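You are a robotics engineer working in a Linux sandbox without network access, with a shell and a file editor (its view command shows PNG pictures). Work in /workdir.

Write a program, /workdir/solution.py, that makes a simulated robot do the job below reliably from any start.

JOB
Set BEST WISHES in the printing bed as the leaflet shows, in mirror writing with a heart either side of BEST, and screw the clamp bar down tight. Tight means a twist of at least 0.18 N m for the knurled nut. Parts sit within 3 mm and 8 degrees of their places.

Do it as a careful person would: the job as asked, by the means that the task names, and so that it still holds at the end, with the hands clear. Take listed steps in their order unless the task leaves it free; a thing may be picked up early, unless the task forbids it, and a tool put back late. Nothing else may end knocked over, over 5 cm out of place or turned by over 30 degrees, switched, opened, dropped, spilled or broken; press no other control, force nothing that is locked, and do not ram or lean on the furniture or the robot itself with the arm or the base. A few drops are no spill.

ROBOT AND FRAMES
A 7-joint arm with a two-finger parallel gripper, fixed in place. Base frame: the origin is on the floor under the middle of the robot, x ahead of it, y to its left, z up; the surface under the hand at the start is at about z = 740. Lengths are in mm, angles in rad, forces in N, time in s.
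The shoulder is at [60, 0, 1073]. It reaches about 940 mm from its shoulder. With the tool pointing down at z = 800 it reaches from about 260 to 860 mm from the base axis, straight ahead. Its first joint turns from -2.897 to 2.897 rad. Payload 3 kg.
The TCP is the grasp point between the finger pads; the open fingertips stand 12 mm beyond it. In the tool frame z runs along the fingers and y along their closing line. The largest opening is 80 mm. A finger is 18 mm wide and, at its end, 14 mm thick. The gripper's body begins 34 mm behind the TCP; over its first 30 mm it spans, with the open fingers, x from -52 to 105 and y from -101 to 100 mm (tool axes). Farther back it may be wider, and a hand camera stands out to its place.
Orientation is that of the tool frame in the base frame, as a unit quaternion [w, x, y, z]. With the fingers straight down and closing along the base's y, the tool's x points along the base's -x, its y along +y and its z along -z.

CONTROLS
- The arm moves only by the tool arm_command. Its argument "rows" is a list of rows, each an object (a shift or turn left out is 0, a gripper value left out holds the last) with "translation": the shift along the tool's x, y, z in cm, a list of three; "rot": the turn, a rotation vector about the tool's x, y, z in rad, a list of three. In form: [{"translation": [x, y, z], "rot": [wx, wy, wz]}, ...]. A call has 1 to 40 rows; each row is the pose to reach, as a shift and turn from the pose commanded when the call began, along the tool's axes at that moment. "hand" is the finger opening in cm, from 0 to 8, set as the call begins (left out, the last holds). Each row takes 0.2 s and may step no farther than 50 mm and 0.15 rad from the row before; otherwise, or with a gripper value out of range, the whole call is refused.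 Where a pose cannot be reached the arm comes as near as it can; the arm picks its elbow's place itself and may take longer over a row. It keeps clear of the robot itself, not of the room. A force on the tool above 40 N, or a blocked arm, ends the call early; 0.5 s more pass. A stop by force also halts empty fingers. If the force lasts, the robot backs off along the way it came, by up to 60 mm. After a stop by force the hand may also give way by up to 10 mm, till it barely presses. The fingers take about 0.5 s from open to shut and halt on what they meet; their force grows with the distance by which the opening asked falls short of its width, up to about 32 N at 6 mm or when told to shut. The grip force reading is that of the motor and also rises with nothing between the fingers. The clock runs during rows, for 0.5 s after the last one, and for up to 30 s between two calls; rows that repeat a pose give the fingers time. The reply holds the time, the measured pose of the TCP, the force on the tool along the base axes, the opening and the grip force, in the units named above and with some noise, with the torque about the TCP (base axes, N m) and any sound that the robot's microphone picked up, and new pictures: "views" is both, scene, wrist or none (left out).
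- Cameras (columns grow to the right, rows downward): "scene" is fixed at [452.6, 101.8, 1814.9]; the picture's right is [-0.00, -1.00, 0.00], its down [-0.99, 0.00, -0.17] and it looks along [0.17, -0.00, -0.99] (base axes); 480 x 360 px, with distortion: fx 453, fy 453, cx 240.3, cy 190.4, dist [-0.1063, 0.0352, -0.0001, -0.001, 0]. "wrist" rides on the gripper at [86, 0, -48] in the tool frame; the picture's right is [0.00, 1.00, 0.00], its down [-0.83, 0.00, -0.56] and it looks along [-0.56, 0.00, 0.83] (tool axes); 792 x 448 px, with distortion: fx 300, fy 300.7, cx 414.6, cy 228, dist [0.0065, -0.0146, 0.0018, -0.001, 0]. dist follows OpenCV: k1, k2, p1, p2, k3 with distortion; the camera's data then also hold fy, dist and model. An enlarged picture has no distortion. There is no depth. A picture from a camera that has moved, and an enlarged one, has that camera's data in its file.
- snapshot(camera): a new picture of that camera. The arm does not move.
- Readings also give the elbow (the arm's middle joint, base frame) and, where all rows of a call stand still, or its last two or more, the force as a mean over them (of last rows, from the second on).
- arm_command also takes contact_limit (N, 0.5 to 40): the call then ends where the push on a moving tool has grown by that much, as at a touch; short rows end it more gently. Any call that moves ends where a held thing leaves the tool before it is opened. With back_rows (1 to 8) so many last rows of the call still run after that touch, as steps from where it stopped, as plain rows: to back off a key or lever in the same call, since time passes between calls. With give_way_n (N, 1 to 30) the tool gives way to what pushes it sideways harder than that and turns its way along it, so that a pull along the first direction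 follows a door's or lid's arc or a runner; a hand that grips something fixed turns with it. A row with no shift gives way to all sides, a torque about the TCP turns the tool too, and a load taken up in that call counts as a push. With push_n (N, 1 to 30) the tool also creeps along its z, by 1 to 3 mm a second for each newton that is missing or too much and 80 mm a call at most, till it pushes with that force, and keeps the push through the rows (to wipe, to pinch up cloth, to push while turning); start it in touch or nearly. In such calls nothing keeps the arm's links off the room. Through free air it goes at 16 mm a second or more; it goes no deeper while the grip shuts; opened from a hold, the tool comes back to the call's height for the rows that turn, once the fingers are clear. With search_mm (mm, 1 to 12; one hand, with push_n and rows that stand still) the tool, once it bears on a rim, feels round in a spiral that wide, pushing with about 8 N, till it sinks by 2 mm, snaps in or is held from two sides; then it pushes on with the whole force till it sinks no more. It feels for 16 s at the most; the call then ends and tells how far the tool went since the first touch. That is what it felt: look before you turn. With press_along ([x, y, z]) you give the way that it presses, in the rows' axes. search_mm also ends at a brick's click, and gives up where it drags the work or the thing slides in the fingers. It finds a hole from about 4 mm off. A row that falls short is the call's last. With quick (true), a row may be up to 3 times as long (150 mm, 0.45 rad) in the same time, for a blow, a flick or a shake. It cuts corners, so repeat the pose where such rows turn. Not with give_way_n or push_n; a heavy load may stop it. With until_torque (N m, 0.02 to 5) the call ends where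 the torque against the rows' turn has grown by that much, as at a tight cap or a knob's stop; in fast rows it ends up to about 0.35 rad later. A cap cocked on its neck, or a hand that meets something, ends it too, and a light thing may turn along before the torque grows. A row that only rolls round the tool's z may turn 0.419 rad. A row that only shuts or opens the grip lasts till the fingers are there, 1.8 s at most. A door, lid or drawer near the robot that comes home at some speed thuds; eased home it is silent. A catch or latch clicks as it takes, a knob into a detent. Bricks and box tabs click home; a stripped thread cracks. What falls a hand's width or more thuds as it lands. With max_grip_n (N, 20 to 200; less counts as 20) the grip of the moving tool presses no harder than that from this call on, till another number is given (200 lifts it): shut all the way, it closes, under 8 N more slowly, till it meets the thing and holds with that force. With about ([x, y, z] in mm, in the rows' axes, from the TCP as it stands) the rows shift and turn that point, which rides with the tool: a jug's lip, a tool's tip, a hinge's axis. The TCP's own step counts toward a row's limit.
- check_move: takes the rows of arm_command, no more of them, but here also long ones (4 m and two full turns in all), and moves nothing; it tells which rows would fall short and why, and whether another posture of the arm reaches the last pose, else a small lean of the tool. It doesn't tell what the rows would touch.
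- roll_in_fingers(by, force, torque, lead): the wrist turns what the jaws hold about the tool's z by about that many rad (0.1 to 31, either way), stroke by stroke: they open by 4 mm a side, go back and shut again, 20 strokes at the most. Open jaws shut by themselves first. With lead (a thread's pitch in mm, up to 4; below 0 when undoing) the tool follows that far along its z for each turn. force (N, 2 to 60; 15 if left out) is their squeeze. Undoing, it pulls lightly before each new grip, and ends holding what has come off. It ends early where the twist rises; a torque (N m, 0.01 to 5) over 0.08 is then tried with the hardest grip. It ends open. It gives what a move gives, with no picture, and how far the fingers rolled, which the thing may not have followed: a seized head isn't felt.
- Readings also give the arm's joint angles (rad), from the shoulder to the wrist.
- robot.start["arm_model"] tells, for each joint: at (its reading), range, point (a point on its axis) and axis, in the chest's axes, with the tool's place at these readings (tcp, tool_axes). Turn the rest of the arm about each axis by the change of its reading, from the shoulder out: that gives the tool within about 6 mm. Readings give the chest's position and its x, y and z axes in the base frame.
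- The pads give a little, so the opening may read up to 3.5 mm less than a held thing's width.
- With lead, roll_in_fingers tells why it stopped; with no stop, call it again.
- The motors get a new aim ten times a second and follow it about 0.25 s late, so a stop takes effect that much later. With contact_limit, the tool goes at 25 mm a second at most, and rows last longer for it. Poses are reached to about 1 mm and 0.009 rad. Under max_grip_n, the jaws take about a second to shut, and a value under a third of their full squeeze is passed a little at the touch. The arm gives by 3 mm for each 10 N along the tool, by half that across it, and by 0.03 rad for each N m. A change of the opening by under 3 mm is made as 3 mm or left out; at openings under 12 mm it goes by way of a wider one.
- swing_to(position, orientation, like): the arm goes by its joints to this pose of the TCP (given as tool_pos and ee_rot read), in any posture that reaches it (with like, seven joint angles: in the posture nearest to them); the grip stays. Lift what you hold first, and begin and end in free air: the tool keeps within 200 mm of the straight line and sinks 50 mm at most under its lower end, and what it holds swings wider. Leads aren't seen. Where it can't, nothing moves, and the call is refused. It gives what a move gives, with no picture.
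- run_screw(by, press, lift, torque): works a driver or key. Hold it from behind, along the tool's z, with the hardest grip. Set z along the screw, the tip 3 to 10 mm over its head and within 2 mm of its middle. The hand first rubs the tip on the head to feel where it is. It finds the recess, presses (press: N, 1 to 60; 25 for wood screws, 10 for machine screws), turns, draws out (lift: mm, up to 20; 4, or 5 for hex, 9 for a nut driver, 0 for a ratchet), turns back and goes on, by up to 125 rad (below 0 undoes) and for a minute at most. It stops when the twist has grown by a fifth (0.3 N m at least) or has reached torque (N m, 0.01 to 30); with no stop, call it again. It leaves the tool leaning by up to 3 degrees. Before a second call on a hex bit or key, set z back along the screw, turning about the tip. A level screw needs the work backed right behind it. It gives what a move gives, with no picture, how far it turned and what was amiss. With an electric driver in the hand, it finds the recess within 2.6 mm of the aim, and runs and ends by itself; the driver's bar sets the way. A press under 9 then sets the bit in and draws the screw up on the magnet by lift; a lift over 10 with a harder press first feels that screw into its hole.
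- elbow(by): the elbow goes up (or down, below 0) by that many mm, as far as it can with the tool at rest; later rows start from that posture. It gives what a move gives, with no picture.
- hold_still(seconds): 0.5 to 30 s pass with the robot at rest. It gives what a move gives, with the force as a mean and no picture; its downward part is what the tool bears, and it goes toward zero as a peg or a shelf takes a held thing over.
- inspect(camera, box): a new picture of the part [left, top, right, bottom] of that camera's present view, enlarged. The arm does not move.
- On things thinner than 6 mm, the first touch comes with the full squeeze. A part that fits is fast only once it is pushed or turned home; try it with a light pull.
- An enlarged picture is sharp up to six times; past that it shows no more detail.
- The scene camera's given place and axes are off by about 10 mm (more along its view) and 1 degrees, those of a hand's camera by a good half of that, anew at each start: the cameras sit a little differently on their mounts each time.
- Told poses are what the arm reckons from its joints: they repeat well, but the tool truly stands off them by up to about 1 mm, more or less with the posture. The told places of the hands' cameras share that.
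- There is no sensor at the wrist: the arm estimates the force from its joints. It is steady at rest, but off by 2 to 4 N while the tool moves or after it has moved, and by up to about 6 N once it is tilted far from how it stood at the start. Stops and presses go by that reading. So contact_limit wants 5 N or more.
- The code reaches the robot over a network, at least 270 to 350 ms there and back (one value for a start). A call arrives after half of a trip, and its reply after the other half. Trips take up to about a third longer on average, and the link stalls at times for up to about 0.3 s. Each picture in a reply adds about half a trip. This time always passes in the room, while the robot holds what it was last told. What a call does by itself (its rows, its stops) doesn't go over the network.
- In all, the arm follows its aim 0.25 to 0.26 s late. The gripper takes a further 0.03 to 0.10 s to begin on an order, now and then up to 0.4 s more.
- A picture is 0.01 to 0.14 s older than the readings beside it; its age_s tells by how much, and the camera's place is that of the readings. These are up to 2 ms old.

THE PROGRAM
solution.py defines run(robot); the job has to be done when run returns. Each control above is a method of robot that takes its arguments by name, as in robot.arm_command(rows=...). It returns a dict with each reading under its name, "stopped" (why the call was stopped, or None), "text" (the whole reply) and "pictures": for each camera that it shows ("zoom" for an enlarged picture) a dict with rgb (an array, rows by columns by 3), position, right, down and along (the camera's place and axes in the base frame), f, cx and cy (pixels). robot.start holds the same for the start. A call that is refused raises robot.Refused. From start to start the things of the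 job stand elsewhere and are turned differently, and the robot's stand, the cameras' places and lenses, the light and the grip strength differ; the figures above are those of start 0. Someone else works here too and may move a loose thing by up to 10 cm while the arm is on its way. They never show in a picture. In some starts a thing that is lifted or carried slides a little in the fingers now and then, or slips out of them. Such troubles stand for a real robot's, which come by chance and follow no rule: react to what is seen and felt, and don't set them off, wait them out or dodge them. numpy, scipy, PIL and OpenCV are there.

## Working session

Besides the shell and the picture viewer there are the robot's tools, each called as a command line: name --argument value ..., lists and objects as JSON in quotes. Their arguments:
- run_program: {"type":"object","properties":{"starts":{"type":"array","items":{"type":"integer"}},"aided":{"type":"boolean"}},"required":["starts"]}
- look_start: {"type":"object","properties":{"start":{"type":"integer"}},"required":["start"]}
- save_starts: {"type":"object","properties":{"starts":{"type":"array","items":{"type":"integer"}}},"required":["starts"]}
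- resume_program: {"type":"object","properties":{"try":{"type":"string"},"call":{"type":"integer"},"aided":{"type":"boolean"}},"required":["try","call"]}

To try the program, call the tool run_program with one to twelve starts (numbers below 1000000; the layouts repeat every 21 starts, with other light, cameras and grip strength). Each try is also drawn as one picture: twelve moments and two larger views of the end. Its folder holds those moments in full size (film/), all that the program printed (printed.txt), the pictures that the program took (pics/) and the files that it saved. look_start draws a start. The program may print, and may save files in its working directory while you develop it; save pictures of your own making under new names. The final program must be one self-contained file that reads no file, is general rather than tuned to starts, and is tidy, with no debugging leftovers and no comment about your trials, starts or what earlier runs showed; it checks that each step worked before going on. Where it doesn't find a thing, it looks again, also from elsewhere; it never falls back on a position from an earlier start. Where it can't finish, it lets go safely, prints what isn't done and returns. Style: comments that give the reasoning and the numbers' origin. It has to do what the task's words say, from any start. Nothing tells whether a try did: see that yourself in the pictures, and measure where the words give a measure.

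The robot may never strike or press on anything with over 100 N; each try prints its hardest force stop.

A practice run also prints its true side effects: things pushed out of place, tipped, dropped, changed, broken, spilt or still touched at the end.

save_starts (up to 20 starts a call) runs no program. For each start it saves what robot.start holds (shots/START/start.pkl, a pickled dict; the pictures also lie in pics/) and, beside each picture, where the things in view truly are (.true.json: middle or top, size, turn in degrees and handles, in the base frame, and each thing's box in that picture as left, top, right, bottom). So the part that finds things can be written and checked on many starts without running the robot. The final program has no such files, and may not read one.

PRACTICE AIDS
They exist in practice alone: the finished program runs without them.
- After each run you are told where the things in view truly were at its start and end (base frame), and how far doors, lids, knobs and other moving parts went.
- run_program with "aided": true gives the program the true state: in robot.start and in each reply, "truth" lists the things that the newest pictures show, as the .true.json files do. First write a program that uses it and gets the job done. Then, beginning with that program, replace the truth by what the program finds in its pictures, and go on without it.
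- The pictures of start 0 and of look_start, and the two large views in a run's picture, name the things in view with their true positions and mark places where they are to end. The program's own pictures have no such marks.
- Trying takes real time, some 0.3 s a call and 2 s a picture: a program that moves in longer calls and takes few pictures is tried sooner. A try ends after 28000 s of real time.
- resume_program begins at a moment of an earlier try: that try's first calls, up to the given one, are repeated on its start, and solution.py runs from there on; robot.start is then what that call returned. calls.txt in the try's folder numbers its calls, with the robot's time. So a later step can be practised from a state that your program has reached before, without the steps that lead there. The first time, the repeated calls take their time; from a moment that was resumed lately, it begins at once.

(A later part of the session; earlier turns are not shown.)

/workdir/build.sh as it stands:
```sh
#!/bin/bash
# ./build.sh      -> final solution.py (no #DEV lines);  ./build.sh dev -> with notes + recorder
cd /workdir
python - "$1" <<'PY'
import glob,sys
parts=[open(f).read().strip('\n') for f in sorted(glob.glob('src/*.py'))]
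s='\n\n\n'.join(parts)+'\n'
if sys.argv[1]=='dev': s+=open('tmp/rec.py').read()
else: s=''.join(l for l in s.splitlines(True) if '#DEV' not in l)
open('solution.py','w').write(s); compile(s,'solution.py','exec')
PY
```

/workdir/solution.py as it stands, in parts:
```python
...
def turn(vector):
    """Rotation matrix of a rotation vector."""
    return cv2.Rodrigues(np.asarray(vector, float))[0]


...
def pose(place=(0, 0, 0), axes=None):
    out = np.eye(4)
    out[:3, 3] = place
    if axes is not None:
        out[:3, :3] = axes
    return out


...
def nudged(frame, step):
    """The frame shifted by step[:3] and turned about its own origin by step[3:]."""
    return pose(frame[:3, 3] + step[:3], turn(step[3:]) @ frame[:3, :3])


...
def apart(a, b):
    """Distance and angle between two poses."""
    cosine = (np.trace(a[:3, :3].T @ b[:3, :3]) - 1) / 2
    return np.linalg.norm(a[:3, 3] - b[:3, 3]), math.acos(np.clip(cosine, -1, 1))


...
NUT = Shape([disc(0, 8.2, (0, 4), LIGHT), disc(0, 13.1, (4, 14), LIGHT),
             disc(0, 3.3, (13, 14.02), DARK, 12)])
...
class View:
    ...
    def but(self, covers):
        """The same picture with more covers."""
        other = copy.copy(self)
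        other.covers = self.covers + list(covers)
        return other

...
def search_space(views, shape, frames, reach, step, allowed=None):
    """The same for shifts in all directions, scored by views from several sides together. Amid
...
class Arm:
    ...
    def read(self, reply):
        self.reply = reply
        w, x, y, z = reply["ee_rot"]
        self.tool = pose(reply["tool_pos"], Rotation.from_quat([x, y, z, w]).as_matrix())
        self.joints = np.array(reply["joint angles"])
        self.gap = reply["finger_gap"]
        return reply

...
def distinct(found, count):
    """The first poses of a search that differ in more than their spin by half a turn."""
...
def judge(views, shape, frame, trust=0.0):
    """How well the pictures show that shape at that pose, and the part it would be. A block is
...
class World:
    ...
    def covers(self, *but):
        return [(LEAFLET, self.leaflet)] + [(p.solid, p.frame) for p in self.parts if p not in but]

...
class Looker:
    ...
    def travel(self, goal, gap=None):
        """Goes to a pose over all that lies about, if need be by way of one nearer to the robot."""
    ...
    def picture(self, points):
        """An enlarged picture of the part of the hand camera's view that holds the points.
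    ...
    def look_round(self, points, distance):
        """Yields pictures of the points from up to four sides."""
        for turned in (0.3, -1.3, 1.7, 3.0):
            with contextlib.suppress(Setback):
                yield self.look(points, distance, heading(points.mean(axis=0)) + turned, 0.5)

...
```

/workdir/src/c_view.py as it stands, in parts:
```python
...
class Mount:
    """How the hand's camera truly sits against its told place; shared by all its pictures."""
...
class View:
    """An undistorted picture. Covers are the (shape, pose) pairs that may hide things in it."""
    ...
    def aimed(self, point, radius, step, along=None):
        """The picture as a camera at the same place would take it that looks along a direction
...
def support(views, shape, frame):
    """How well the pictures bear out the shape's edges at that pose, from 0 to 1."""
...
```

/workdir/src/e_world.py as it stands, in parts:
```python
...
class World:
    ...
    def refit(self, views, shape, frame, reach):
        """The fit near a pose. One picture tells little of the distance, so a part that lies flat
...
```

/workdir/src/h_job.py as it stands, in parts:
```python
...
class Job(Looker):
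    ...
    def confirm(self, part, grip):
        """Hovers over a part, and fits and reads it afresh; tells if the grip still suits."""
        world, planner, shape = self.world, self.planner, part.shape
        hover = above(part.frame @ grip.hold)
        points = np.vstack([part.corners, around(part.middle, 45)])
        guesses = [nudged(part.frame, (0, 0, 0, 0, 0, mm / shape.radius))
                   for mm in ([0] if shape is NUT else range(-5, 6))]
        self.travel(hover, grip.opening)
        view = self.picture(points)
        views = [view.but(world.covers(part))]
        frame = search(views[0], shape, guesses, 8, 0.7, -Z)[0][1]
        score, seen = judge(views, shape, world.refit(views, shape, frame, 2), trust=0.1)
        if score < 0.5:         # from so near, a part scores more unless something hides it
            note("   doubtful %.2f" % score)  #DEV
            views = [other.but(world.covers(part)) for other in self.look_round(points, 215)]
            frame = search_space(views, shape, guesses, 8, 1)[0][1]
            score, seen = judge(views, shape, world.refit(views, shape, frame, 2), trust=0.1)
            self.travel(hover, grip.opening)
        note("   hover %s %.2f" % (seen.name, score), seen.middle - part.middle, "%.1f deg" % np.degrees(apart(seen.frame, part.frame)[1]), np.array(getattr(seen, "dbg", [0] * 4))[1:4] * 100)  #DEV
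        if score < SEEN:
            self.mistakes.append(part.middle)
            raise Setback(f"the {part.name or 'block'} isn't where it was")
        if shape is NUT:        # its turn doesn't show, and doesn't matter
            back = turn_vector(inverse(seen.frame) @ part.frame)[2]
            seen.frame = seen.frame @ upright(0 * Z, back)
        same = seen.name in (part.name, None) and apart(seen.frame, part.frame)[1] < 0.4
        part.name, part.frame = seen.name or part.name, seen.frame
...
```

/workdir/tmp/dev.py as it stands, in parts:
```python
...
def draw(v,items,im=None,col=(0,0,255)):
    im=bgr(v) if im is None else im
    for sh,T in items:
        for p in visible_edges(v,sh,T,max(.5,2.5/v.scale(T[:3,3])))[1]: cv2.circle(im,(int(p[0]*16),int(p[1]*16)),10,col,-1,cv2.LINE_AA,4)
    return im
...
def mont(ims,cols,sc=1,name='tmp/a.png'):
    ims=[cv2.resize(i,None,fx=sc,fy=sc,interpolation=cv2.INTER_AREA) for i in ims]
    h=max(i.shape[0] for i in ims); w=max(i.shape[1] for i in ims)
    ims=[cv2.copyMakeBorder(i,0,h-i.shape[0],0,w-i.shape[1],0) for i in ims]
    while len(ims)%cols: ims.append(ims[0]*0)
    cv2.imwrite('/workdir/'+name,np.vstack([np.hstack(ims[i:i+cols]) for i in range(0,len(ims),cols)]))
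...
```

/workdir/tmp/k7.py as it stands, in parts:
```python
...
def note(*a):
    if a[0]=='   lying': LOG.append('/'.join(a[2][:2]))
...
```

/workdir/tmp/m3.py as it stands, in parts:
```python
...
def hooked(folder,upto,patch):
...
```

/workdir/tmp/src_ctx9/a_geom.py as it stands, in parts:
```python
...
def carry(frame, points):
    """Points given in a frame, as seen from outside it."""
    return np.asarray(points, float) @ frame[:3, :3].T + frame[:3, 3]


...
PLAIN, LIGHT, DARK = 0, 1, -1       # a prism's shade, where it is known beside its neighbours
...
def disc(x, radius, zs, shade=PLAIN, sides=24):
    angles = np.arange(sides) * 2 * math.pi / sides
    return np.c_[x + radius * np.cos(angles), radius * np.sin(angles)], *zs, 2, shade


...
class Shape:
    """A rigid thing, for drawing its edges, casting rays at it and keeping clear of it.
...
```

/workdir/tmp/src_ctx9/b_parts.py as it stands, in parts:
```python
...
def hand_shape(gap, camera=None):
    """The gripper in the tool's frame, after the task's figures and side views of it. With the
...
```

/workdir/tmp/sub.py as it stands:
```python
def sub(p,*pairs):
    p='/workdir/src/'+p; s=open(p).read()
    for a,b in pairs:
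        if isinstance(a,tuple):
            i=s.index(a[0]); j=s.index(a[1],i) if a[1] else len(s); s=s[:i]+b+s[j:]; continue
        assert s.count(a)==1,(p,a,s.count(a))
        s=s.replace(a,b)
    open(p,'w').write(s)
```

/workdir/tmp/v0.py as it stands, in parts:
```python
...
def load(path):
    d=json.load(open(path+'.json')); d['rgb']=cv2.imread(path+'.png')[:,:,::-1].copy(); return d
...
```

```bash
cd /workdir/tmp && cat > n3.py <<'EOF'
from m3 import *
folder,upto=sys.argv[1],int(sys.argv[2])
def patch(ns,job,r):
    s=ns['search']; N=ns['NUT']
    def search(view,shape,frames,reach,step,along=None):
        out=s(view,shape,frames,reach,step,along)
        if shape is N and reach==8:
            f=frames[0]; g=ns['centred'](N,ns['carry'](f,N.middle),f[:3,:3]@ns['turn'](ns['Y']*np.pi))
            res=[]
            for h in (f,g):
                h=s(view,N,[h],8,.7,along)[0][1]; h=job.world.refit([view],N,h,2)
                res.append('%.2f z%.1f'%(ns['judge']([view],N,h)[0],ns['carry'](h,N.middle)[2]))
            print(folder,r.n,ns['carry'](f,N.middle).round(),'up %.0f'%f[2,2],res,flush=True)
        return out
    ns['search']=search
    ns['print']=lambda *a:None
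hooked(folder,upto,patch)
EOF
((python3 n3.py 042_start2647 600; python3 n3.py 042_start2683 520) > s1.txt 2>&1 & (python3 n3.py 042_start2682 520; python3 n3.py 042_start510 800) > s2.txt 2>&1; wait); cat s1.txt s2.txt
```

```text
042_start2647 62 [677. 404. 755.] up 1 ['0.76 z755.2', '0.36 z755.1']
042_start2647 117 [550. 255. 761.] up 0 ['0.56 z761.1', '0.43 z761.1']
042_start2647 132 [551. 252. 755.] up 1 ['0.76 z755.1', '0.36 z755.0']
042_start2647 145 [551. 252. 761.] up 0 ['0.62 z761.2', '0.56 z761.3']
042_start2647 190 [555. 351. 755.] up 1 ['0.58 z754.9', '0.65 z755.1']
042_start2647 203 [553. 332. 761.] up 0 ['0.39 z761.1', '0.56 z761.1']
042_start2647 257 [ 808. -190.  755.] up 1 ['0.80 z755.1', '0.38 z755.1']
042_start2647 309 [562.  30. 761.] up 0 ['0.52 z761.1', '0.43 z761.1']
042_start2647 324 [558. 226. 755.] up 1 ['0.78 z755.1', '0.38 z755.1']
042_start2647 337 [551. 232. 761.] up 0 ['0.60 z761.2', '0.54 z761.3']
042_start2647 380 [567.  29. 755.] up 1 ['0.71 z755.1', '0.31 z755.0']
042_start2647 502 [532. 333. 755.] up 1 ['0.52 z754.9', '0.59 z755.1']
042_start2683 94 [ 742. -257.  755.] up 1 ['0.28 z755.0', '0.17 z755.0']
042_start2683 138 [ 765. -199.  755.] up 1 ['0.85 z755.1', '0.40 z755.0']
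042_start2683 151 [539.  17. 761.] up 0 ['0.67 z761.1', '0.53 z761.1']
042_start2683 224 [538.  16. 755.] up 1 ['0.55 z755.0', '0.75 z755.1']
042_start2683 236 [538. 117. 761.] up 0 ['0.47 z761.2', '0.70 z761.3']
042_start2683 287 [540. 106. 755.] up 1 ['0.79 z755.1', '0.35 z755.0']
042_start2683 412 [786. 343. 755.] up 1 ['0.78 z755.1', '0.34 z755.0']
042_start2683 425 [594. 298. 755.] up 1 ['0.80 z755.1', '0.35 z755.0']
042_start2682 62 [ 710. -254.  755.] up 1 ['0.79 z755.1', '0.36 z755.0']
042_start2682 115 [578. 173. 761.] up 0 ['0.62 z761.1', '0.49 z761.1']
042_start2682 130 [576. 166. 755.] up 1 ['0.77 z755.1', '0.34 z755.0']
042_start2682 143 [578.  46. 761.] up 0 ['0.51 z761.1', '0.41 z761.1']
042_start2682 190 [582.  46. 755.] up 1 ['0.45 z755.0', '0.70 z755.1']
042_start2682 239 [580.  46. 755.] up 1 ['0.51 z755.0', '0.69 z755.1']
042_start2682 279 [742. 489. 755.] up 1 ['0.79 z755.2', '0.36 z755.0']
042_start2682 292 [614. 187. 761.] up 0 ['0.67 z761.1', '0.53 z761.1']
042_start2682 334 [612. 186. 755.] up 1 ['0.54 z754.9', '0.65 z755.1']
042_start2682 432 [577.  46. 755.] up 1 ['0.62 z754.9', '0.67 z755.1']
042_start510 62 [623. 533. 755.] up 1 ['0.80 z755.0', '0.35 z755.0']
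042_start510 113 [579.  36. 761.] up -0 ['0.55 z761.1', '0.43 z761.1']
042_start510 127 [580.  39. 755.] up 1 ['0.83 z755.1', '0.41 z755.0']
042_start510 139 [522. -41. 761.] up 0 ['0.63 z761.1', '0.63 z761.2']
042_start510 182 [ 581. -123.  755.] up 1 ['0.33 z755.0', '0.68 z755.1']
042_start510 227 [ 710. -181.  755.] up 1 ['0.85 z755.0', '0.46 z755.0']
042_start510 280 [537. -23. 760.] up 0 ['0.59 z760.8', '0.45 z760.9']
042_start510 295 [ 581. -124.  755.] up 1 ['0.47 z755.0', '0.78 z755.0']
042_start510 337 [ 581. -123.  755.] up 1 ['0.51 z755.0', '0.68 z755.0']
042_start510 397 [694.  77. 773.] up 1 ['0.67 z773.6', '0.51 z773.7']
042_start510 442 [697.  77. 773.] up 1 ['0.66 z773.8', '0.49 z773.8']
042_start510 483 [579.  79. 755.] up 1 ['0.51 z755.0', '0.64 z755.0']
042_start510 545 [749. 117. 767.] up 1 ['0.73 z767.7', '0.58 z768.3']
042_start510 638 [750. 111. 767.] up 1 ['0.74 z768.1', '0.63 z768.9']
042_start510 680 [ 523. -122.  755.] up 1 ['0.47 z755.0', '0.57 z755.0']
042_start510 692 [ 522. -122.  751.] up 1 ['0.56 z751.1', '0.46 z751.5']
042_start510 704 [ 522. -241.  755.] up 1 ['0.52 z754.9', '0.68 z755.0']
```

```bash
cd /workdir/tmp && cat > e1.py <<'EOF'
from sub import sub
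sub('h_job.py',
(('''        guesses = [nudged(part.frame, (0, 0, 0, 0, 0, mm / shape.radius))''','''        note("   hover %s'''),
'''        guesses = [nudged(part.frame, (0, 0, 0, 0, 0, mm / shape.radius)) for mm in range(-5, 6)]
        if shape is NUT:        # from afar, it looks much the same upside down
            guesses = [part.frame, part.frame @ pose(2 * NUT.middle, turn(Y * math.pi))]

        def best(views, found):
            frames = [world.refit(views, shape, frame, 2) for frame in distinct(found, 2)]
            return max((judge(views, shape, frame, trust=0.1) for frame in frames),
                       key=lambda guess: guess[0] - apart(guess[1].frame, part.frame)[1] / 100)

        self.travel(hover, grip.opening)
        view = self.picture(points)
        views = [view.but(world.covers(part))]
        score, seen = best(views, search(views[0], shape, guesses, 8, 0.7, -Z))
        if score < 0.5:         # from so near, a part scores more unless something hides it
            note("   doubtful %.2f" % score)  #DEV
            views = [other.but(world.covers(part)) for other in self.look_round(points, 215)]
            score, seen = best(views, search_space(views, shape, guesses, 8, 1))
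            self.travel(hover, grip.opening)
'''))
EOF
python3 e1.py; sed -i 's/self.flips = .*/self.flips = [2, 2, 2, 1]/' flip.py; cd .. && ./build.sh dev && cat tmp/flip.py >> solution.py && python3 -c "import ast;ast.parse(open('solution.py').read())"
```

```text
(no output)
```

run_program --starts '[2647,2682,526,510]' --aided true

```text
start 2647: the program ran to its end; ended at 1679 s after 709 calls; force stops 0; side effects: none; picture: runs/043_start2647/film.png
truly, at the start (base frame, mm): printing bed middle [701.0, 47.0, 763.0], turned -89.0 degrees; heart block middle [690.0, -132.0, 764.0], turned -121.0 degrees; letter b block middle [644.0, 309.0, 764.0], turned -90.0 degrees; letter e block middle [725.0, 282.0, 764.0], turned 70.0 degrees; letter s block middle [511.0, -166.0, 764.0], turned 72.0 degrees; letter t block middle [765.0, -252.0, 764.0], turned -171.0 degrees; heart block middle [666.0, 236.0, 764.0], turned -171.0 degrees; letter w block middle [568.0, -232.0, 764.0], turned 136.0 degrees; letter i block middle [625.0, 416.0, 764.0], turned 159.0 degrees; letter s block middle [744.0, -107.0, 764.0], turned 23.0 degrees; letter h block middle [664.0, -202.0, 764.0], turned 24.0 degrees; letter e block middle [785.0, 187.0, 764.0], turned -164.0 degrees; letter s block middle [585.0, 125.0, 764.0], turned -47.0 degrees; clamp bar middle [498.0, 209.0, 756.0], turned 85.0 degrees; knurled nut middle [677.0, 405.0, 755.0], turned -148.0 degrees; knurled nut middle [808.0, -190.0, 755.0], turned -63.0 degrees
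truly, at the end (base frame, mm): printing bed middle [697.0, 49.0, 763.0], turned -90.0 degrees; heart block middle [689.0, -132.0, 764.0], turned -121.0 degrees; letter b block middle [644.0, 309.0, 764.0], turned -90.0 degrees; letter e block middle [725.0, 282.0, 764.0], turned 70.0 degrees; letter s block middle [510.0, -166.0, 764.0], turned 72.0 degrees; letter t block middle [765.0, -252.0, 764.0], turned -171.0 degrees; heart block middle [666.0, 236.0, 764.0], turned -171.0 degrees; letter w block middle [567.0, -232.0, 764.0], turned 136.0 degrees; letter i block middle [625.0, 416.0, 764.0], turned 159.0 degrees; letter s block middle [744.0, -107.0, 764.0], turned 23.0 degrees; letter h block middle [664.0, -202.0, 764.0], turned 24.0 degrees; letter e block middle [784.0, 187.0, 764.0], turned -164.0 degrees; letter s block middle [585.0, 125.0, 764.0], turned -47.0 degrees; clamp bar middle [698.0, 49.0, 774.0], turned 90.0 degrees; knurled nut middle [697.0, -40.0, 777.0], turned 176.0 degrees; knurled nut middle [697.0, 138.0, 778.0], turned 142.0 degrees
Setback: test flip
Setback: test flip
Setback: test flip
Setback: the nut has left the fingers
Setback: the nut doesn't draw tight
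The type is set and the clamp bar is screwed down.
cpu 44 calls 709

start 2682: the program ran to its end; ended at 1024 s after 475 calls; force stops 0; side effects: none; picture: runs/043_start2682/film.png
truly, at the start (base frame, mm): printing bed middle [768.0, 101.0, 763.0], turned -88.0 degrees; heart block middle [679.0, -42.0, 764.0], turned -75.0 degrees; letter b block middle [673.0, 380.0, 764.0], turned -165.0 degrees; letter e block middle [729.0, 331.0, 764.0], turned 123.0 degrees; letter s block middle [534.0, -143.0, 759.0], turned -63.0 degrees; letter t block middle [863.0, -199.0, 764.0], turned -83.0 degrees; heart block middle [657.0, 272.0, 764.0], turned -39.0 degrees; letter w block middle [610.0, -230.0, 764.0], turned 11.0 degrees; letter i block middle [736.0, 379.0, 764.0], turned 34.0 degrees; letter s block middle [858.0, -81.0, 764.0], turned 172.0 degrees; letter h block middle [789.0, -260.0, 764.0], turned 180.0 degrees; letter e block middle [848.0, 143.0, 764.0], turned 15.0 degrees; letter s block middle [654.0, 99.0, 764.0], turned -167.0 degrees; clamp bar middle [532.0, 71.0, 754.0], turned 84.0 degrees; knurled nut middle [741.0, 488.0, 755.0], turned -20.0 degrees; knurled nut middle [710.0, -254.0, 755.0], turned -13.0 degrees
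truly, at the end (base frame, mm): printing bed middle [767.0, 99.0, 763.0], turned -90.0 degrees; heart block middle [680.0, -42.0, 764.0], turned -75.0 degrees; letter b block middle [673.0, 380.0, 764.0], turned -165.0 degrees; letter e block middle [730.0, 331.0, 764.0], turned 123.0 degrees; letter s block middle [533.0, -142.0, 759.0], turned -63.0 degrees; letter t block middle [863.0, -199.0, 764.0], turned -83.0 degrees; heart block middle [657.0, 272.0, 764.0], turned -39.0 degrees; letter w block middle [611.0, -230.0, 764.0], turned 11.0 degrees; letter i block middle [736.0, 379.0, 764.0], turned 34.0 degrees; letter s block middle [859.0, -81.0, 764.0], turned 172.0 degrees; letter h block middle [789.0, -260.0, 764.0], turned 180.0 degrees; letter e block middle [849.0, 143.0, 764.0], turned 15.0 degrees; letter s block middle [655.0, 99.0, 764.0], turned -167.0 degrees; clamp bar middle [767.0, 98.0, 774.0], turned 90.0 degrees; knurled nut middle [766.0, 188.0, 778.0], turned 68.0 degrees; knurled nut middle [767.0, 10.0, 777.0], turned 109.0 degrees
Setback: test flip
Setback: test flip
Setback: test flip
Setback: test flip
The type is set and the clamp bar is screwed down.
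cpu 40 calls 475

start 526: the program ran to its end; ended at 1130 s after 509 calls; force stops 0; side effects: none; picture: runs/043_start526/film.png
truly, at the start (base frame, mm): printing bed middle [701.0, 47.0, 763.0], turned -89.0 degrees; heart block middle [690.0, -131.0, 764.0], turned -121.0 degrees; letter b block middle [644.0, 310.0, 764.0], turned -90.0 degrees; letter e block middle [725.0, 282.0, 764.0], turned 70.0 degrees; letter s block middle [511.0, -166.0, 764.0], turned 72.0 degrees; letter t block middle [765.0, -252.0, 764.0], turned -171.0 degrees; heart block middle [666.0, 236.0, 764.0], turned -171.0 degrees; letter w block middle [568.0, -232.0, 764.0], turned 136.0 degrees; letter i block middle [625.0, 416.0, 764.0], turned 159.0 degrees; letter s block middle [744.0, -106.0, 764.0], turned 23.0 degrees; letter h block middle [664.0, -202.0, 764.0], turned 24.0 degrees; letter e block middle [784.0, 187.0, 764.0], turned -164.0 degrees; letter s block middle [585.0, 126.0, 764.0], turned -47.0 degrees; clamp bar middle [498.0, 209.0, 756.0], turned 85.0 degrees; knurled nut middle [676.0, 405.0, 755.0], turned -148.0 degrees; knurled nut middle [809.0, -190.0, 755.0], turned -63.0 degrees
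truly, at the end (base frame, mm): printing bed middle [700.0, 48.0, 763.0], turned -90.0 degrees; heart block middle [689.0, -132.0, 764.0], turned -121.0 degrees; letter b block middle [644.0, 309.0, 764.0], turned -90.0 degrees; letter e block middle [725.0, 282.0, 764.0], turned 70.0 degrees; letter s block middle [511.0, -166.0, 764.0], turned 72.0 degrees; letter t block middle [765.0, -252.0, 764.0], turned -171.0 degrees; heart block middle [666.0, 236.0, 764.0], turned -171.0 degrees; letter w block middle [567.0, -232.0, 764.0], turned 136.0 degrees; letter i block middle [625.0, 416.0, 764.0], turned 159.0 degrees; letter s block middle [744.0, -107.0, 764.0], turned 23.0 degrees; letter h block middle [664.0, -202.0, 764.0], turned 24.0 degrees; letter e block middle [784.0, 187.0, 764.0], turned -164.0 degrees; letter s block middle [585.0, 125.0, 764.0], turned -47.0 degrees; clamp bar middle [701.0, 48.0, 774.0], turned 90.0 degrees; knurled nut middle [700.0, -41.0, 777.0], turned 20.0 degrees; knurled nut middle [700.0, 137.0, 778.0], turned 145.0 degrees
Setback: test flip
Setback: test flip
Setback: test flip
Setback: test flip
The type is set and the clamp bar is screwed down.
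cpu 51 calls 509

start 510: the program ran to its end; ended at 1287 s after 556 calls; force stops 0; side effects: none; picture: runs/043_start510/film.png
truly, at the start (base frame, mm): printing bed middle [715.0, 150.0, 763.0], turned -90.0 degrees; heart block middle [692.0, -66.0, 764.0], turned 92.0 degrees; letter b block middle [630.0, 475.0, 764.0], turned -110.0 degrees; letter e block middle [632.0, 199.0, 764.0], turned -39.0 degrees; letter s block middle [578.0, 192.0, 764.0], turned -114.0 degrees; letter t block middle [840.0, -87.0, 756.0], turned -179.0 degrees; heart block middle [741.0, 309.0, 764.0], turned -9.0 degrees; letter w block middle [432.0, 177.0, 756.0], turned -49.0 degrees; letter i block middle [798.0, 452.0, 764.0], turned -113.0 degrees; letter s block middle [763.0, -56.0, 764.0], turned -165.0 degrees; letter h block middle [754.0, -166.0, 764.0], turned -50.0 degrees; letter e block middle [797.0, 194.0, 764.0], turned 137.0 degrees; letter s block middle [541.0, 293.0, 764.0], turned -16.0 degrees; clamp bar middle [515.0, 79.0, 756.0], turned 27.0 degrees; knurled nut middle [625.0, 533.0, 755.0], turned 0.0 degrees; knurled nut middle [711.0, -182.0, 755.0], turned -177.0 degrees
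truly, at the end (base frame, mm): printing bed middle [714.0, 151.0, 763.0], turned -90.0 degrees; heart block middle [692.0, -66.0, 764.0], turned 92.0 degrees; letter b block middle [630.0, 475.0, 764.0], turned -110.0 degrees; letter e block middle [632.0, 199.0, 764.0], turned -39.0 degrees; letter s block middle [578.0, 192.0, 764.0], turned -114.0 degrees; letter t block middle [840.0, -87.0, 756.0], turned -179.0 degrees; heart block middle [741.0, 309.0, 764.0], turned -9.0 degrees; letter w block middle [432.0, 177.0, 756.0], turned -49.0 degrees; letter i block middle [798.0, 452.0, 764.0], turned -113.0 degrees; letter s block middle [763.0, -56.0, 764.0], turned -165.0 degrees; letter h block middle [754.0, -166.0, 764.0], turned -50.0 degrees; letter e block middle [797.0, 194.0, 764.0], turned 137.0 degrees; letter s block middle [541.0, 293.0, 764.0], turned -16.0 degrees; clamp bar middle [714.0, 152.0, 774.0], turned 90.0 degrees; knurled nut middle [714.0, 62.0, 777.0], turned -171.0 degrees; knurled nut middle [714.0, 240.0, 778.0], turned -45.0 degrees
Setback: the nut has left the fingers
Setback: test flip
Setback: test flip
Setback: test flip
Setback: the nut has left the fingers
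The type is set and the clamp bar is screwed down.
cpu 64 calls 556
```

```bash
cd /workdir && ./build.sh; for s in 2647 2682 526 510; do echo "=== $s"; grep -E "STATE" runs/043_start$s/log.txt | awk -F'[][]' '{split($4,a," "); printf "%d:%s ", a[3], $6}'; echo; python3 - <<EOF
import pickle
start,calls=pickle.load(open('runs/043_start$s/replies.pkl','rb'))
for nm,k,x in calls[::-1]:
    t=x.get('truth') or []
    t=[(q['centre'],q['tilt']) for q in (t if isinstance(t,list) else t['things']) if 'nut' in q['name']]
    if len(t)==2: print(t); break
EOF
done; grep -n "##" runs/043_start2647/log.txt; awk '/has left the fingers/{f=1} f' runs/043_start2647/log.txt | cut -c1-130 | head -120
```

```text
=== 2647
1:0 1:0 1:180 1:0 1:180 1:0 1:180 1:180 
[([697.0, -40.0, 777.0], 180), ([697.0, 138.0, 778.0], 0)]
=== 2682
1:0 1:0 1:0 1:180 1:180 1:180 1:180 1:180 
[([766.0, 188.0, 778.0], 0), ([767.0, 10.0, 777.0], 180)]
=== 526
1:0 1:0 1:180 1:0 1:0 0:90 1:0 1:0 1:180 1:0 
[([700.0, -41.0, 777.0], 0), ([700.0, 137.0, 778.0], 0)]
=== 510
1:0 1:0 1:0 0:90 1:0 1:0 1:0 1:180 1:0 1:180 
[([714.0, 62.0, 777.0], 0), ([714.0, 240.0, 778.0], 0)]
32:## call 93 Setback: test flip
46:## call 140 Setback: test flip
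63:## call 198 Setback: test flip
75:## call 237 Setback: the nut has left the fingers
154:## call 577 Setback: the nut doesn't draw tight
184:## call 709 The type is set and the clamp bar is screwed down.
185:## call 709 cpu 44 calls 709
## call 237 Setback: the nut has left the fingers
   bed 0.77 [-0.  -0.2  0. ] 0.0 deg 
   stud 0.11 [699.5 -41.8 786.4]
   stud 0.10 [699.  136.7 775.2]
   elbow -0.63 -> -0.63 4 None
found bed(699,48) heart(667,233) nut(552,251) nut(566,-19) S(511,-167) W(568,-232) H(666,-202) O(704,-193) R(635,-131) heart(690,-
move nut [551.5 250.5 755. ] w26.2/35 [ 0.   0.  14.5] lean 0>0 seat t=516
   hover nut 0.59 [ 0.9  2.5 -0.1] 4.7 deg [0 0 0]
   clasp 24.7 [ 0.  -0.5 -0. ]
   load 0.55 [0.  0.  0.3] -1.5 | 0.60 [-2.6 -0.   2.7] -0.5 | 24.7 SLID
   bed 0.65 [-0.4  0.9  0.2] -0.2 deg 
   lowered miss [0.  0.2 0. ] short -1.9 [0.6, -0.9, 0.8]
   feel [697.3, -40.6, 790.5] [-2.4, -0.4, 2.4] stopped in row 3: it sank and bears again, or is held from t
   twist 0.3 1.3 False [699.3 -40.6 790.2] 24.7 -0.53
   twist 0.3 4.2 False [697.7 -42.  787.9] 25.5 -0.43
   twist 0.3 4.3 False [697.7 -40.6 787.3] 24.7 -0.42
   twist 0.3 4.3 False [697.6 -40.5 788.2] 25.5 -0.42
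   twist 0.3 4.3 False [697.7 -40.5 787.5] 24.7 -0.42
   twist 0.3 4.3 False [697.6 -39.9 788.4] 24.7 -0.41
   twist 0.3 4.3 False [697.5 -40.6 787.5] 25.5 -0.41
   twist 0.3 4.3 False [697.3 -40.2 787.6] 24.3 -0.42
   twist 0.3 3.6 True [697.4 -40.8 788.3] 24.7 -0.26
   twist 0.5 1.2 False [697.1 -40.7 788.6] 25.1 -0.50
   twist 0.3 4.3 False [697.5 -40.6 788.1] 25.1 -0.40
   twist 0.3 4.3 False [697.5 -40.6 788.2] 24.7 -0.39
   twist 0.3 4.3 False [697.2 -40.7 788.3] 24.3 -0.39
   twist 0.3 3.9 True [697.3 -40.3 788. ] 24.7 -0.30
   twist 0.5 0.9 False [697.6 -40.  788.2] 24.3 -0.48
   twist 0.3 0.2 True [697.3 -40.3 788.5] 24.7 0.50
   twist 0.5 4.0 False [697.2 -40.  788.3] 24.7 -0.36
   twist 0.3 1.3 True [697.2 -40.8 788.6] 24.7 0.31
   twist 0.5 3.1 False [697.2 -40.7 788.5] 24.7 -0.38
   twist 0.3 0.9 True [697.7 -41.1 788.3] 24.7 0.40
   twist 0.5 3.5 False [697.4 -41.2 788.1] 24.7 -0.36
   bed 0.78 [-1.  -1.7 -0. ] -0.6 deg 
   home nut 0.32 [-0.1  0.2  0.1] [0 0 0] 
move nut [565.6 -18.8 755. ] w26.2/35 [ 0.   0.  14.5] lean 0>0 seat t=852
   hover nut 0.76 [0.9 2.1 0.1] 1.4 deg [0 0 0]
   clasp 24.7 [-0.5  0.5  0. ]
   load 0.82 [-0.1  0.  -0.7] -0.7 | 0.83 [ 0.1  0.  -0.8] -0.7 | 24.7 
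   bed 0.56 [ 1.3 -0.7 -0.1] 0.3 deg 
   stop stopped in row 5: the force on the tool changed by as much as was asked; th [-0.9, 0.1, 1.7]
   lowered miss [0.1 0.1 0. ] short 0.6 [-0.9, 0.1, 1.7]
   twist 0.3 1.0 False [697.8 137.8 791.2] 24.7 -0.36
   twist 0.3 4.3 False [697.8 137.6 787.9] 25.5 -0.27
   twist 0.3 4.4 False [697.7 137.2 787.6] 25.1 -0.26
   twist 0.3 4.4 False [697.5 137.9 787.4] 25.5 -0.26
   twist 0.3 4.4 False [697.5 137.5 787.7] 24.7 -0.26
   twist 0.3 4.4 False [697.7 137.6 787.6] 25.5 -0.26
   twist 0.3 4.4 False [697.8 137.5 786.8] 24.7 -0.26
   twist 0.3 1.9 True [697.5 137.5 788.1] 24.7 0.28
   twist 0.5 2.7 False [697.6 137.9 787.9] 25.5 -0.30
   twist 0.3 2.2 True [697.6 137.8 787.4] 24.7 0.22
   twist 0.5 2.4 False [697.6 137.6 787.4] 24.7 -0.31
   twist 0.3 0.5 True [698.  137.6 788.1] 24.7 0.56
   twist 0.5 3.9 False [697.5 137.3 787.2] 25.5 -0.27
   twist 0.3 4.4 False [697.7 137.8 788.1] 25.1 -0.26
   twist 0.3 0.2 True [697.9 137.8 788.1] 24.7 0.62
   twist 0.5 4.2 False [697.6 137.6 787.8] 24.7 -0.26
   twist 0.3 0.7 True [697.8 137.8 787.7] 25.1 0.52
   twist 0.5 3.7 False [697.4 137.8 787.5] 24.7 -0.27
   twist 0.3 4.4 False [697.8 137.4 787.5] 25.1 -0.26
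   twist 0.3 1.8 True [697.8 137.6 788.3] 25.1 0.30
   twist 0.5 2.7 False [697.5 138.2 788.4] 24.7 -0.30
   twist 0.3 1.4 True [697.8 137.5 787.9] 24.7 0.38
   twist 0.5 3.1 False [697.8 137.7 787.7] 25.1 -0.29
   twist 0.3 0.5 True [697.7 137.6 788.3] 25.1 0.55
   twist 0.5 3.8 False [697.5 137.5 787.9] 25.5 -0.27
   twist 0.3 4.3 False [697.6 138.  787.7] 25.1 -0.26
   twist 0.3 4.4 False [697.7 137.3 788. ] 25.1 -0.26
   twist 0.3 0.2 True [697.7 137.4 787.8] 24.7 0.62
   twist 0.5 4.2 False [697.9 137.4 787.6] 25.1 -0.26
   twist 0.3 4.4 False [697.8 137.6 787.6] 24.7 -0.26
   twist 0.3 1.2 True [697.8 137.6 787.7] 24.7 0.42
   twist 0.5 3.3 False [697.6 137.4 787.6] 25.1 -0.28
   twist 0.3 1.7 True [697.8 137.2 787.9] 24.7 0.32
   twist 0.5 2.8 False [697.8 137.5 787.8] 25.1 -0.29
   twist 0.3 4.0 True [697.7 137.8 788. ] 24.7 -0.19
   twist 0.5 0.8 False [697.7 137.6 788.3] 25.1 -0.36
## call 577 Setback: the nut doesn't draw tight
   bed 0.78 [-1.5 -0.4 -0.1] -0.2 deg 
   stud 0.81 [697.6 137.9 780. ]
   elbow -0.70 -> -0.70 5 None
found bed(697,49) nut(698,138) S(511,-167) W(568,-232) H(665,-201) O(704,-193) R(635,-131) S(587,127) heart(689,-132) heart(667,23
   hover nut 0.69 [-1.5 -0.6 -0.1] 0.2 deg [0 0 0]
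   clasp 25.1 [ 0.1 -0.2  0.2]
   twist 0.3 1.7 False [697.6 137.7 787.8] 24.7 -0.61
   twist 0.3 2.5 True [696.6 137.2 788.1] 24.7 -0.15
   twist 0.5 2.2 False [697.3 137.5 788.3] 25.5 -0.58
   twist 0.3 0.7 True [697.  138.2 788.5] 25.1 0.24
   twist 0.5 3.6 False [697.4 138.  788. ] 24.7 -0.53
   twist 0.3 4.3 False [697.4 138.3 787.9] 25.1 -0.50
   twist 0.3 4.3 False [697.  137.8 787.9] 25.1 -0.51
   twist 0.3 0.4 True [696.1 138.4 788.5] 25.1 0.34
   twist 0.5 4.0 False [697.  137.6 788.9] 25.1 -0.51
   twist 0.3 4.3 False [697.  138.2 788.1] 25.5 -0.49
   twist 0.3 4.3 False [697.2 138.1 787.9] 25.5 -0.50
   twist 0.3 1.0 True [696.8 138.1 788.5] 24.7 0.23
   twist 0.5 3.5 False [697.2 137.9 788.4] 25.5 -0.50
   twist 0.3 4.3 False [697.  138.2 787.7] 25.1 -0.47
   twist 0.3 0.1 True [696.9 138.4 788.2] 24.7 0.43
   twist 0.5 4.2 False [696.9 138.4 788.1] 25.1 -0.46
   twist 0.3 0.7 True [697.2 138.2 787.4] 25.1 0.34
   twist 0.5 3.7 False [697.  138.7 787.3] 25.5 -0.45
   twist 0.3 0.7 True [696.4 138.3 787.8] 25.1 0.35
   twist 0.5 3.7 False [696.9 138.5 787.6] 25.1 -0.44
   bed 0.59 [ 0.7 -0.8  0.1] 0.2 deg 
   home nut 0.79 [-0.4  0.   0.8] [0 0 0] 
   bed 0.80 [-1.1  0.3 -0.1] -0.1 deg 
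## call 709 The type is set and the clamp bar is screwed down.
## call 709 cpu 44 calls 709
```

```bash
cd /workdir/tmp && cat > tw.py <<'EOF'
import pickle,glob,re,numpy as np
rows=[]
for d in sorted(glob.glob('/workdir/runs/02[4-9]*/replies.pkl')+glob.glob('/workdir/runs/0[3-9]*/replies.pkl')):
    try: log=open(d.replace('replies.pkl','log.txt')).read()
    except: continue
    calls=pickle.load(open(d,'rb'))[1]
    F=[c[2]['gripper_force'] for c in calls if 'until_torque' in c[1] and isinstance(c[2],dict)]
    if not F: continue
    s=''
    for l in log.splitlines():
        m=re.match(r'\s+twist (0.\d+) (\S+) (\w+)',l)
        if m:
            if m[1]!='0.5': s+=('.' if m[3]=='False' else str(int(abs(float(m[2])))))
            elif m[3]=='True': s+='!'
        elif 'home nut' in l: s+=' | '
    rows.append((np.median(F),d.split('/')[-2],s))
for r in sorted(rows): print('%.1f %s %s'%r)
EOF
python3 tw.py; ((python3 n3.py 043_start2647 300) > s1.txt 2>&1 & (python3 n3.py 043_start2682 420) > s2.txt 2>&1; wait); cat s1.txt s2.txt
```

```text
21.0 037_start2530 .........000 | ......101202000 | 
21.0 042_start2647 ........1.1.000 | ........40..03020.002.00
21.0 043_start2647 ........3...3010 | .......120.00.110..0.114.20..0..1.000 | 
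21.1 041_start2647 ........3..1..000 | 
22.0 033_start516 ........102..000 | ......1222000 | 
22.9 040_start2666 ..0.....22000 | ....3.1!0!0!000 | 
23.0 042_start2683 ..230...30230!0!0 | .....0000010! | 
23.9 033_start1067 .3.3....2000 | ......10202001 | 
23.9 034_start2114 .2...0..20!0!0 | .......0!20!0!0 | 
26.0 028_start20 .0...4..200!20!0!0! | .0...210!00!0!0 | 
26.9 040_start2648 ........200!0 | ......2!0!00!00 | 
27.1 026_start12 ..3....01000 | .2.0..001 | 
27.9 025_start8 .20.....2030 | ...2.400 | 
27.9 026_start10 2.0.1.1.0!0!0 | .....4.00!0! | 
27.9 028_start9 ........3!000 | ......20!0000! | 
28.0 037_start2533 ..0.....30!00 | ..0...20!0!000 | 
28.0 041_start2655 .....03.1!1!03040.0!00 | ..22..0!00!000! | 
28.1 040_start2655 .....12.100!0 | .1...0313100 | 
28.9 034_start2118 ..2.....10!00 | ......00!2000 | 
29.0 025_start3 ....1.0..000 | .....41!0! | 
29.0 036_start2227 ........1000! | .......00000 | 
29.9 028_start16 ........0!0!0!0! | ......40!00!0!0! | 
30.0 026_start6 ........202000 | ......10!00 | 
30.0 034_start2103 ........1!0!00 | 
31.0 026_start11 ........2!000 | ......200!0 | 
31.1 039_start2632 .1....2.3!00!0 | 0.....20!0!00!0! | 
32.0 024_start2 ........0!0!0 | ......4!00 | 
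32.1 033_start526 ........3000 | ....0.3!0000!0! | 
32.1 043_start526 ...2....20!00 | 1.....2!0!0!000! | 
33.0 037_start2524 .....4..3000 | 3.....0!000!0!1 | 
33.0 037_start2528 ........200!0 | ....3.30000!0! | 
33.9 025_start7 .....2..0!0!0! | ....0.20!0! | 
34.0 041_start2669 ........2!000 | .0....10!0!20!00! | 
34.9 042_start510 ..........00!00 | ......40!0!000! | 
34.9 043_start510 ....3...3.000 | ......30!0!0!00! | 
35.0 033_start533 ........30!00 | .......1!0!010 | 
35.0 025_start5 ........100! | ......3!0!0! | 
35.1 033_start510 ........2!0!00! | .0....2!0!0000! | 
36.0 028_start14 ...3..3.1!0!0!0 | ..3.2.10!0!0!0!0! | 
36.0 037_start2532 ....3.24!00!0!0! | ..4...00!00!0!0! | 
36.0 039_start2625 ...4.2..1!0!0!0! | ......10!0!0!0!0! | 
38.0 037_start2540 ...3....0!000! | ...1..2!00!000! | 
38.0 028_start15 ........3!0!0!0! | ......00!0!0!0!0! | 
38.0 033_start1050 ...1....2!0!0!0! | ..3....0!00!0!0! | 
38.0 040_start2540 ........20!0!0! | 
38.9 024_start4 ....00.200! | ......40!0! | 
38.9 037_start2523 ........200!0 | ......31!0!1!0!0! | 
41.0 034_start2102 .......4!0!0!00 | ......10!0!0!0!0! | 
42.0 028_start13 2.0.1...1!0!0!0! | 0.....40!0!0!0!0! | 
42.9 033_start1069 0.2.....2!0!0!0! | ..2..010!0!0!0!0! | 
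43.0 034_start2107 ........2!0!0!0! | .......1!0!0!0!0! | 
43.0 042_start2682 ........0!00!0 |  | ......200!0!0!0! | 
43.0 043_start2682 ..3...4.100!0! |  | ......20!0!0!1!0! | 
43.1 033_start1068 ........2!0!0!0! | ......30!0!0!0!0! | 
43.1 041_start2682 ........0!00!0! | 
43.9 035_start2216 ......4110!0!0! | 
44.0 037_start2537 ........3!0!0!0! | ...3..10!0!0!0!0! | 
043_start2647 70 [ 808. -190.  755.] up 1 ['0.76 z755.1', '0.40 z755.0']
043_start2647 83 [565.  31. 761.] up 0 ['0.56 z761.1', '0.44 z761.1']
043_start2647 127 [561. -71. 755.] up 1 ['0.43 z755.0', '0.66 z755.1']
043_start2647 130 [561. -72. 755.] up -1 ['0.57 z755.1', '0.55 z754.9']
043_start2647 174 [678. 405. 755.] up 1 ['0.76 z755.2', '0.37 z755.1']
043_start2647 187 [554. 352. 761.] up 0 ['0.54 z761.1', '0.41 z761.1']
043_start2647 232 [562. -70. 755.] up 1 ['0.80 z755.0', '0.58 z755.1']
043_start2647 267 [552. 251. 755.] up 1 ['0.59 z754.9', '0.59 z755.1']
043_start2682 61 [740. 489. 755.] up 1 ['0.73 z755.1', '0.33 z755.0']
043_start2682 74 [571. 346. 761.] up 0 ['0.63 z761.1', '0.49 z761.1']
043_start2682 118 [ 710. -254.  755.] up 1 ['0.79 z755.1', '0.38 z755.1']
043_start2682 132 [575. 166. 761.] up 0 ['0.65 z761.1', '0.52 z761.1']
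043_start2682 175 [572. 345. 755.] up 1 ['0.46 z755.0', '0.70 z755.1']
043_start2682 177 [572. 346. 755.] up -1 ['0.67 z755.1', '0.61 z754.9']
043_start2682 220 [584. -55. 755.] up 1 ['0.54 z755.0', '0.73 z755.1']
043_start2682 251 [584. -55. 755.] up 1 ['0.63 z754.9', '0.64 z755.1']
043_start2682 353 [567. 345. 755.] up 1 ['0.57 z754.9', '0.68 z755.1']
043_start2682 355 [568. 345. 755.] up -1 ['0.68 z755.1', '0.71 z755.0']
043_start2682 368 [571. 346. 761.] up 0 ['0.62 z761.3', '0.49 z761.3']
043_start2682 381 [571. 346. 755.] up 1 ['0.78 z755.1', '0.32 z755.0']
```

```bash
cd /workdir/tmp && cat > n3.py <<'EOF'
from m3 import *
folder,upto=sys.argv[1],int(sys.argv[2]); OUT=[]
def patch(ns,job,r):
    s=ns['search']; N=ns['NUT']
    def search(view,shape,frames,reach,step,along=None):
        out=s(view,shape,frames,reach,step,along)
        if shape is N and reach==8:
            f=frames[0]; g=ns['centred'](N,ns['carry'](f,N.middle),f[:3,:3]@ns['turn'](ns['Y']*np.pi))
            fs=[job.world.refit([view],N,s(view,N,[h],8,.7,along)[0][1],2) for h in (f,g)]
            OUT.append((folder,r.n,(view.image-12).astype(np.uint8),view.camera,view.f,view.centre,job.arm.tool,job.arm.gap,fs))
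        return out
    ns['search']=search
    ns['print']=lambda *a:None
hooked(folder,upto,patch)
pickle.dump(OUT,open(f'nuts_{folder}.pkl','wb'))
EOF
((python3 n3.py 043_start2647 300; python3 n3.py 042_start510 800;python3 n3.py 042_start2683 450; python3 n3.py 043_start526 450) > s1.txt 2>&1 & (python3 n3.py 043_start2682 420; python3 n3.py 042_start2682 450; python3 n3.py 042_start2647 520; python3 n3.py 043_start510 500) > s2.txt 2>&1; wait); cat s1.txt s2.txt
cat > n4.py <<'EOF'
from dev import *
HOLE=Shape([disc(0,3.3,(13.9,14),DARK,12)])
ims=[]
for f in sorted(glob.glob('nuts_*.pkl')):
    for folder,n,im,cam,fl,c,tool,gap,fs in pickle.load(open(f,'rb')):
        if abs(fs[0][2,2])<.5: continue
        v=View(im.astype(np.float32)+12,cam,fl,c,Mount(),[(hand_shape(gap+2),tool)])
        fs=sorted(fs,key=lambda f:-f[2,2])
        a=[support([v],NUT,f) for f in fs]; h=[support([v],HOLE,f) for f in fs]
        print(folder[2:],n,'%.2f %.2f  d %.2f | hole %.2f %.2f d %.2f'%(*a,a[0]-a[1],*h,h[0]-h[1]))
        if abs(a[0]-a[1])<.06 and len(ims)<8:
            s=v.aimed(carry(fs[0],NUT.middle),22,.2); ims+=[draw(s,[(NUT,f)]) for f in fs]
mont(ims,4)
EOF
python3 n4.py | sort -k6 -n
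```

```text
2_start510 182 0.33 0.68  d -0.35 | hole 0.13 0.07 d 0.06
3_start510 183 0.35 0.70  d -0.35 | hole 0.14 0.09 d 0.05
2_start510 295 0.47 0.78  d -0.31 | hole 0.21 0.10 d 0.12
3_start510 283 0.49 0.76  d -0.27 | hole 0.25 0.09 d 0.16
2_start2682 190 0.45 0.70  d -0.26 | hole 0.24 0.13 d 0.11
3_start2682 175 0.46 0.70  d -0.24 | hole 0.11 0.05 d 0.06
3_start2647 127 0.43 0.66  d -0.23 | hole 0.16 0.13 d 0.03
2_start2683 224 0.55 0.75  d -0.21 | hole 0.25 0.07 d 0.18
2_start2682 239 0.51 0.69  d -0.19 | hole 0.22 0.04 d 0.18
3_start2682 220 0.54 0.73  d -0.19 | hole 0.22 0.12 d 0.10
2_start510 337 0.51 0.68  d -0.16 | hole 0.04 0.05 d -0.01
2_start510 704 0.52 0.68  d -0.16 | hole 0.01 0.20 d -0.19
2_start510 483 0.51 0.64  d -0.14 | hole 0.03 0.03 d 0.00
3_start510 186 0.54 0.68  d -0.14 | hole 0.02 0.21 d -0.19
3_start510 280 0.42 0.56  d -0.13 | hole 0.05 0.09 d -0.04
2_start2682 334 0.54 0.65  d -0.11 | hole 0.02 0.03 d -0.01
3_start2682 353 0.57 0.68  d -0.11 | hole 0.01 0.11 d -0.09
2_start510 680 0.47 0.57  d -0.10 | hole 0.09 0.08 d 0.01
2_start2647 190 0.58 0.65  d -0.07 | hole 0.14 0.03 d 0.11
2_start2647 502 0.52 0.59  d -0.07 | hole 0.03 0.05 d -0.02
3_start2682 177 0.61 0.67  d -0.06 | hole 0.08 0.03 d 0.05
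2_start2682 432 0.62 0.67  d -0.05 | hole 0.04 0.03 d 0.01
3_start2647 130 0.55 0.57  d -0.03 | hole 0.04 0.06 d -0.01
3_start2682 251 0.63 0.64  d -0.02 | hole 0.05 0.03 d 0.02
2_start2683 94 0.14 0.14  d 0.00 | hole 0.06 0.09 d -0.03
3_start2647 267 0.59 0.59  d -0.00 | hole 0.02 0.08 d -0.07
3_start2682 355 0.71 0.68  d 0.03 | hole 0.50 0.12 d 0.37
2_start510 638 0.68 0.61  d 0.06 | hole 0.15 0.08 d 0.06
3_start526 118 0.75 0.68  d 0.07 | hole 0.50 0.15 d 0.35
2_start510 545 0.64 0.53  d 0.10 | hole 0.04 0.11 d -0.07
2_start510 692 0.56 0.46  d 0.10 | hole 0.04 0.13 d -0.09
3_start526 248 0.80 0.65  d 0.15 | hole 0.49 0.14 d 0.35
2_start510 397 0.67 0.49  d 0.18 | hole 0.09 0.08 d 0.01
2_start510 442 0.66 0.46  d 0.20 | hole 0.03 0.09 d -0.06
3_start2647 232 0.80 0.58  d 0.22 | hole 0.50 0.14 d 0.37
3_start2647 70 0.76 0.40  d 0.36 | hole 0.58 0.11 d 0.47
3_start526 62 0.70 0.34  d 0.36 | hole 0.53 0.02 d 0.52
3_start2647 174 0.76 0.37  d 0.38 | hole 0.57 0.05 d 0.52
3_start2682 61 0.73 0.33  d 0.39 | hole 0.54 0.04 d 0.50
2_start2647 132 0.76 0.36  d 0.40 | hole 0.59 0.08 d 0.51
2_start2647 324 0.78 0.38  d 0.40 | hole 0.60 0.08 d 0.52
2_start2647 380 0.71 0.31  d 0.40 | hole 0.58 0.04 d 0.54
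2_start2647 62 0.76 0.36  d 0.40 | hole 0.59 0.01 d 0.57
2_start510 227 0.85 0.46  d 0.40 | hole 0.62 0.15 d 0.47
3_start510 461 0.77 0.37  d 0.40 | hole 0.59 0.03 d 0.56
2_start2683 138 0.80 0.38  d 0.41 | hole 0.59 0.04 d 0.55
3_start526 189 0.80 0.39  d 0.41 | hole 0.61 0.08 d 0.53
2_start2647 257 0.80 0.38  d 0.42 | hole 0.58 0.13 d 0.45
2_start2682 130 0.77 0.34  d 0.42 | hole 0.60 0.05 d 0.55
2_start510 127 0.83 0.41  d 0.42 | hole 0.62 0.07 d 0.55
3_start2682 118 0.79 0.38  d 0.42 | hole 0.60 0.07 d 0.53
3_start510 230 0.79 0.38  d 0.42 | hole 0.62 0.07 d 0.55
2_start2682 279 0.79 0.36  d 0.43 | hole 0.58 0.10 d 0.48
2_start2682 62 0.79 0.36  d 0.43 | hole 0.60 0.10 d 0.51
3_start510 126 0.84 0.41  d 0.43 | hole 0.61 0.11 d 0.49
3_start510 63 0.87 0.44  d 0.43 | hole 0.62 0.14 d 0.48
2_start2683 412 0.78 0.34  d 0.44 | hole 0.63 0.02 d 0.61
3_start526 301 0.78 0.34  d 0.44 | hole 0.61 0.01 d 0.60
2_start2683 287 0.79 0.35  d 0.45 | hole 0.60 0.02 d 0.58
2_start2683 425 0.80 0.35  d 0.45 | hole 0.61 0.02 d 0.59
2_start510 62 0.80 0.35  d 0.45 | hole 0.59 0.07 d 0.52
3_start2682 381 0.78 0.32  d 0.46 | hole 0.60 0.07 d 0.52
3_start526 412 0.79 0.33  d 0.46 | hole 0.61 0.02 d 0.59
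3_start510 341 0.81 0.34  d 0.47 | hole 0.62 0.02 d 0.60
```

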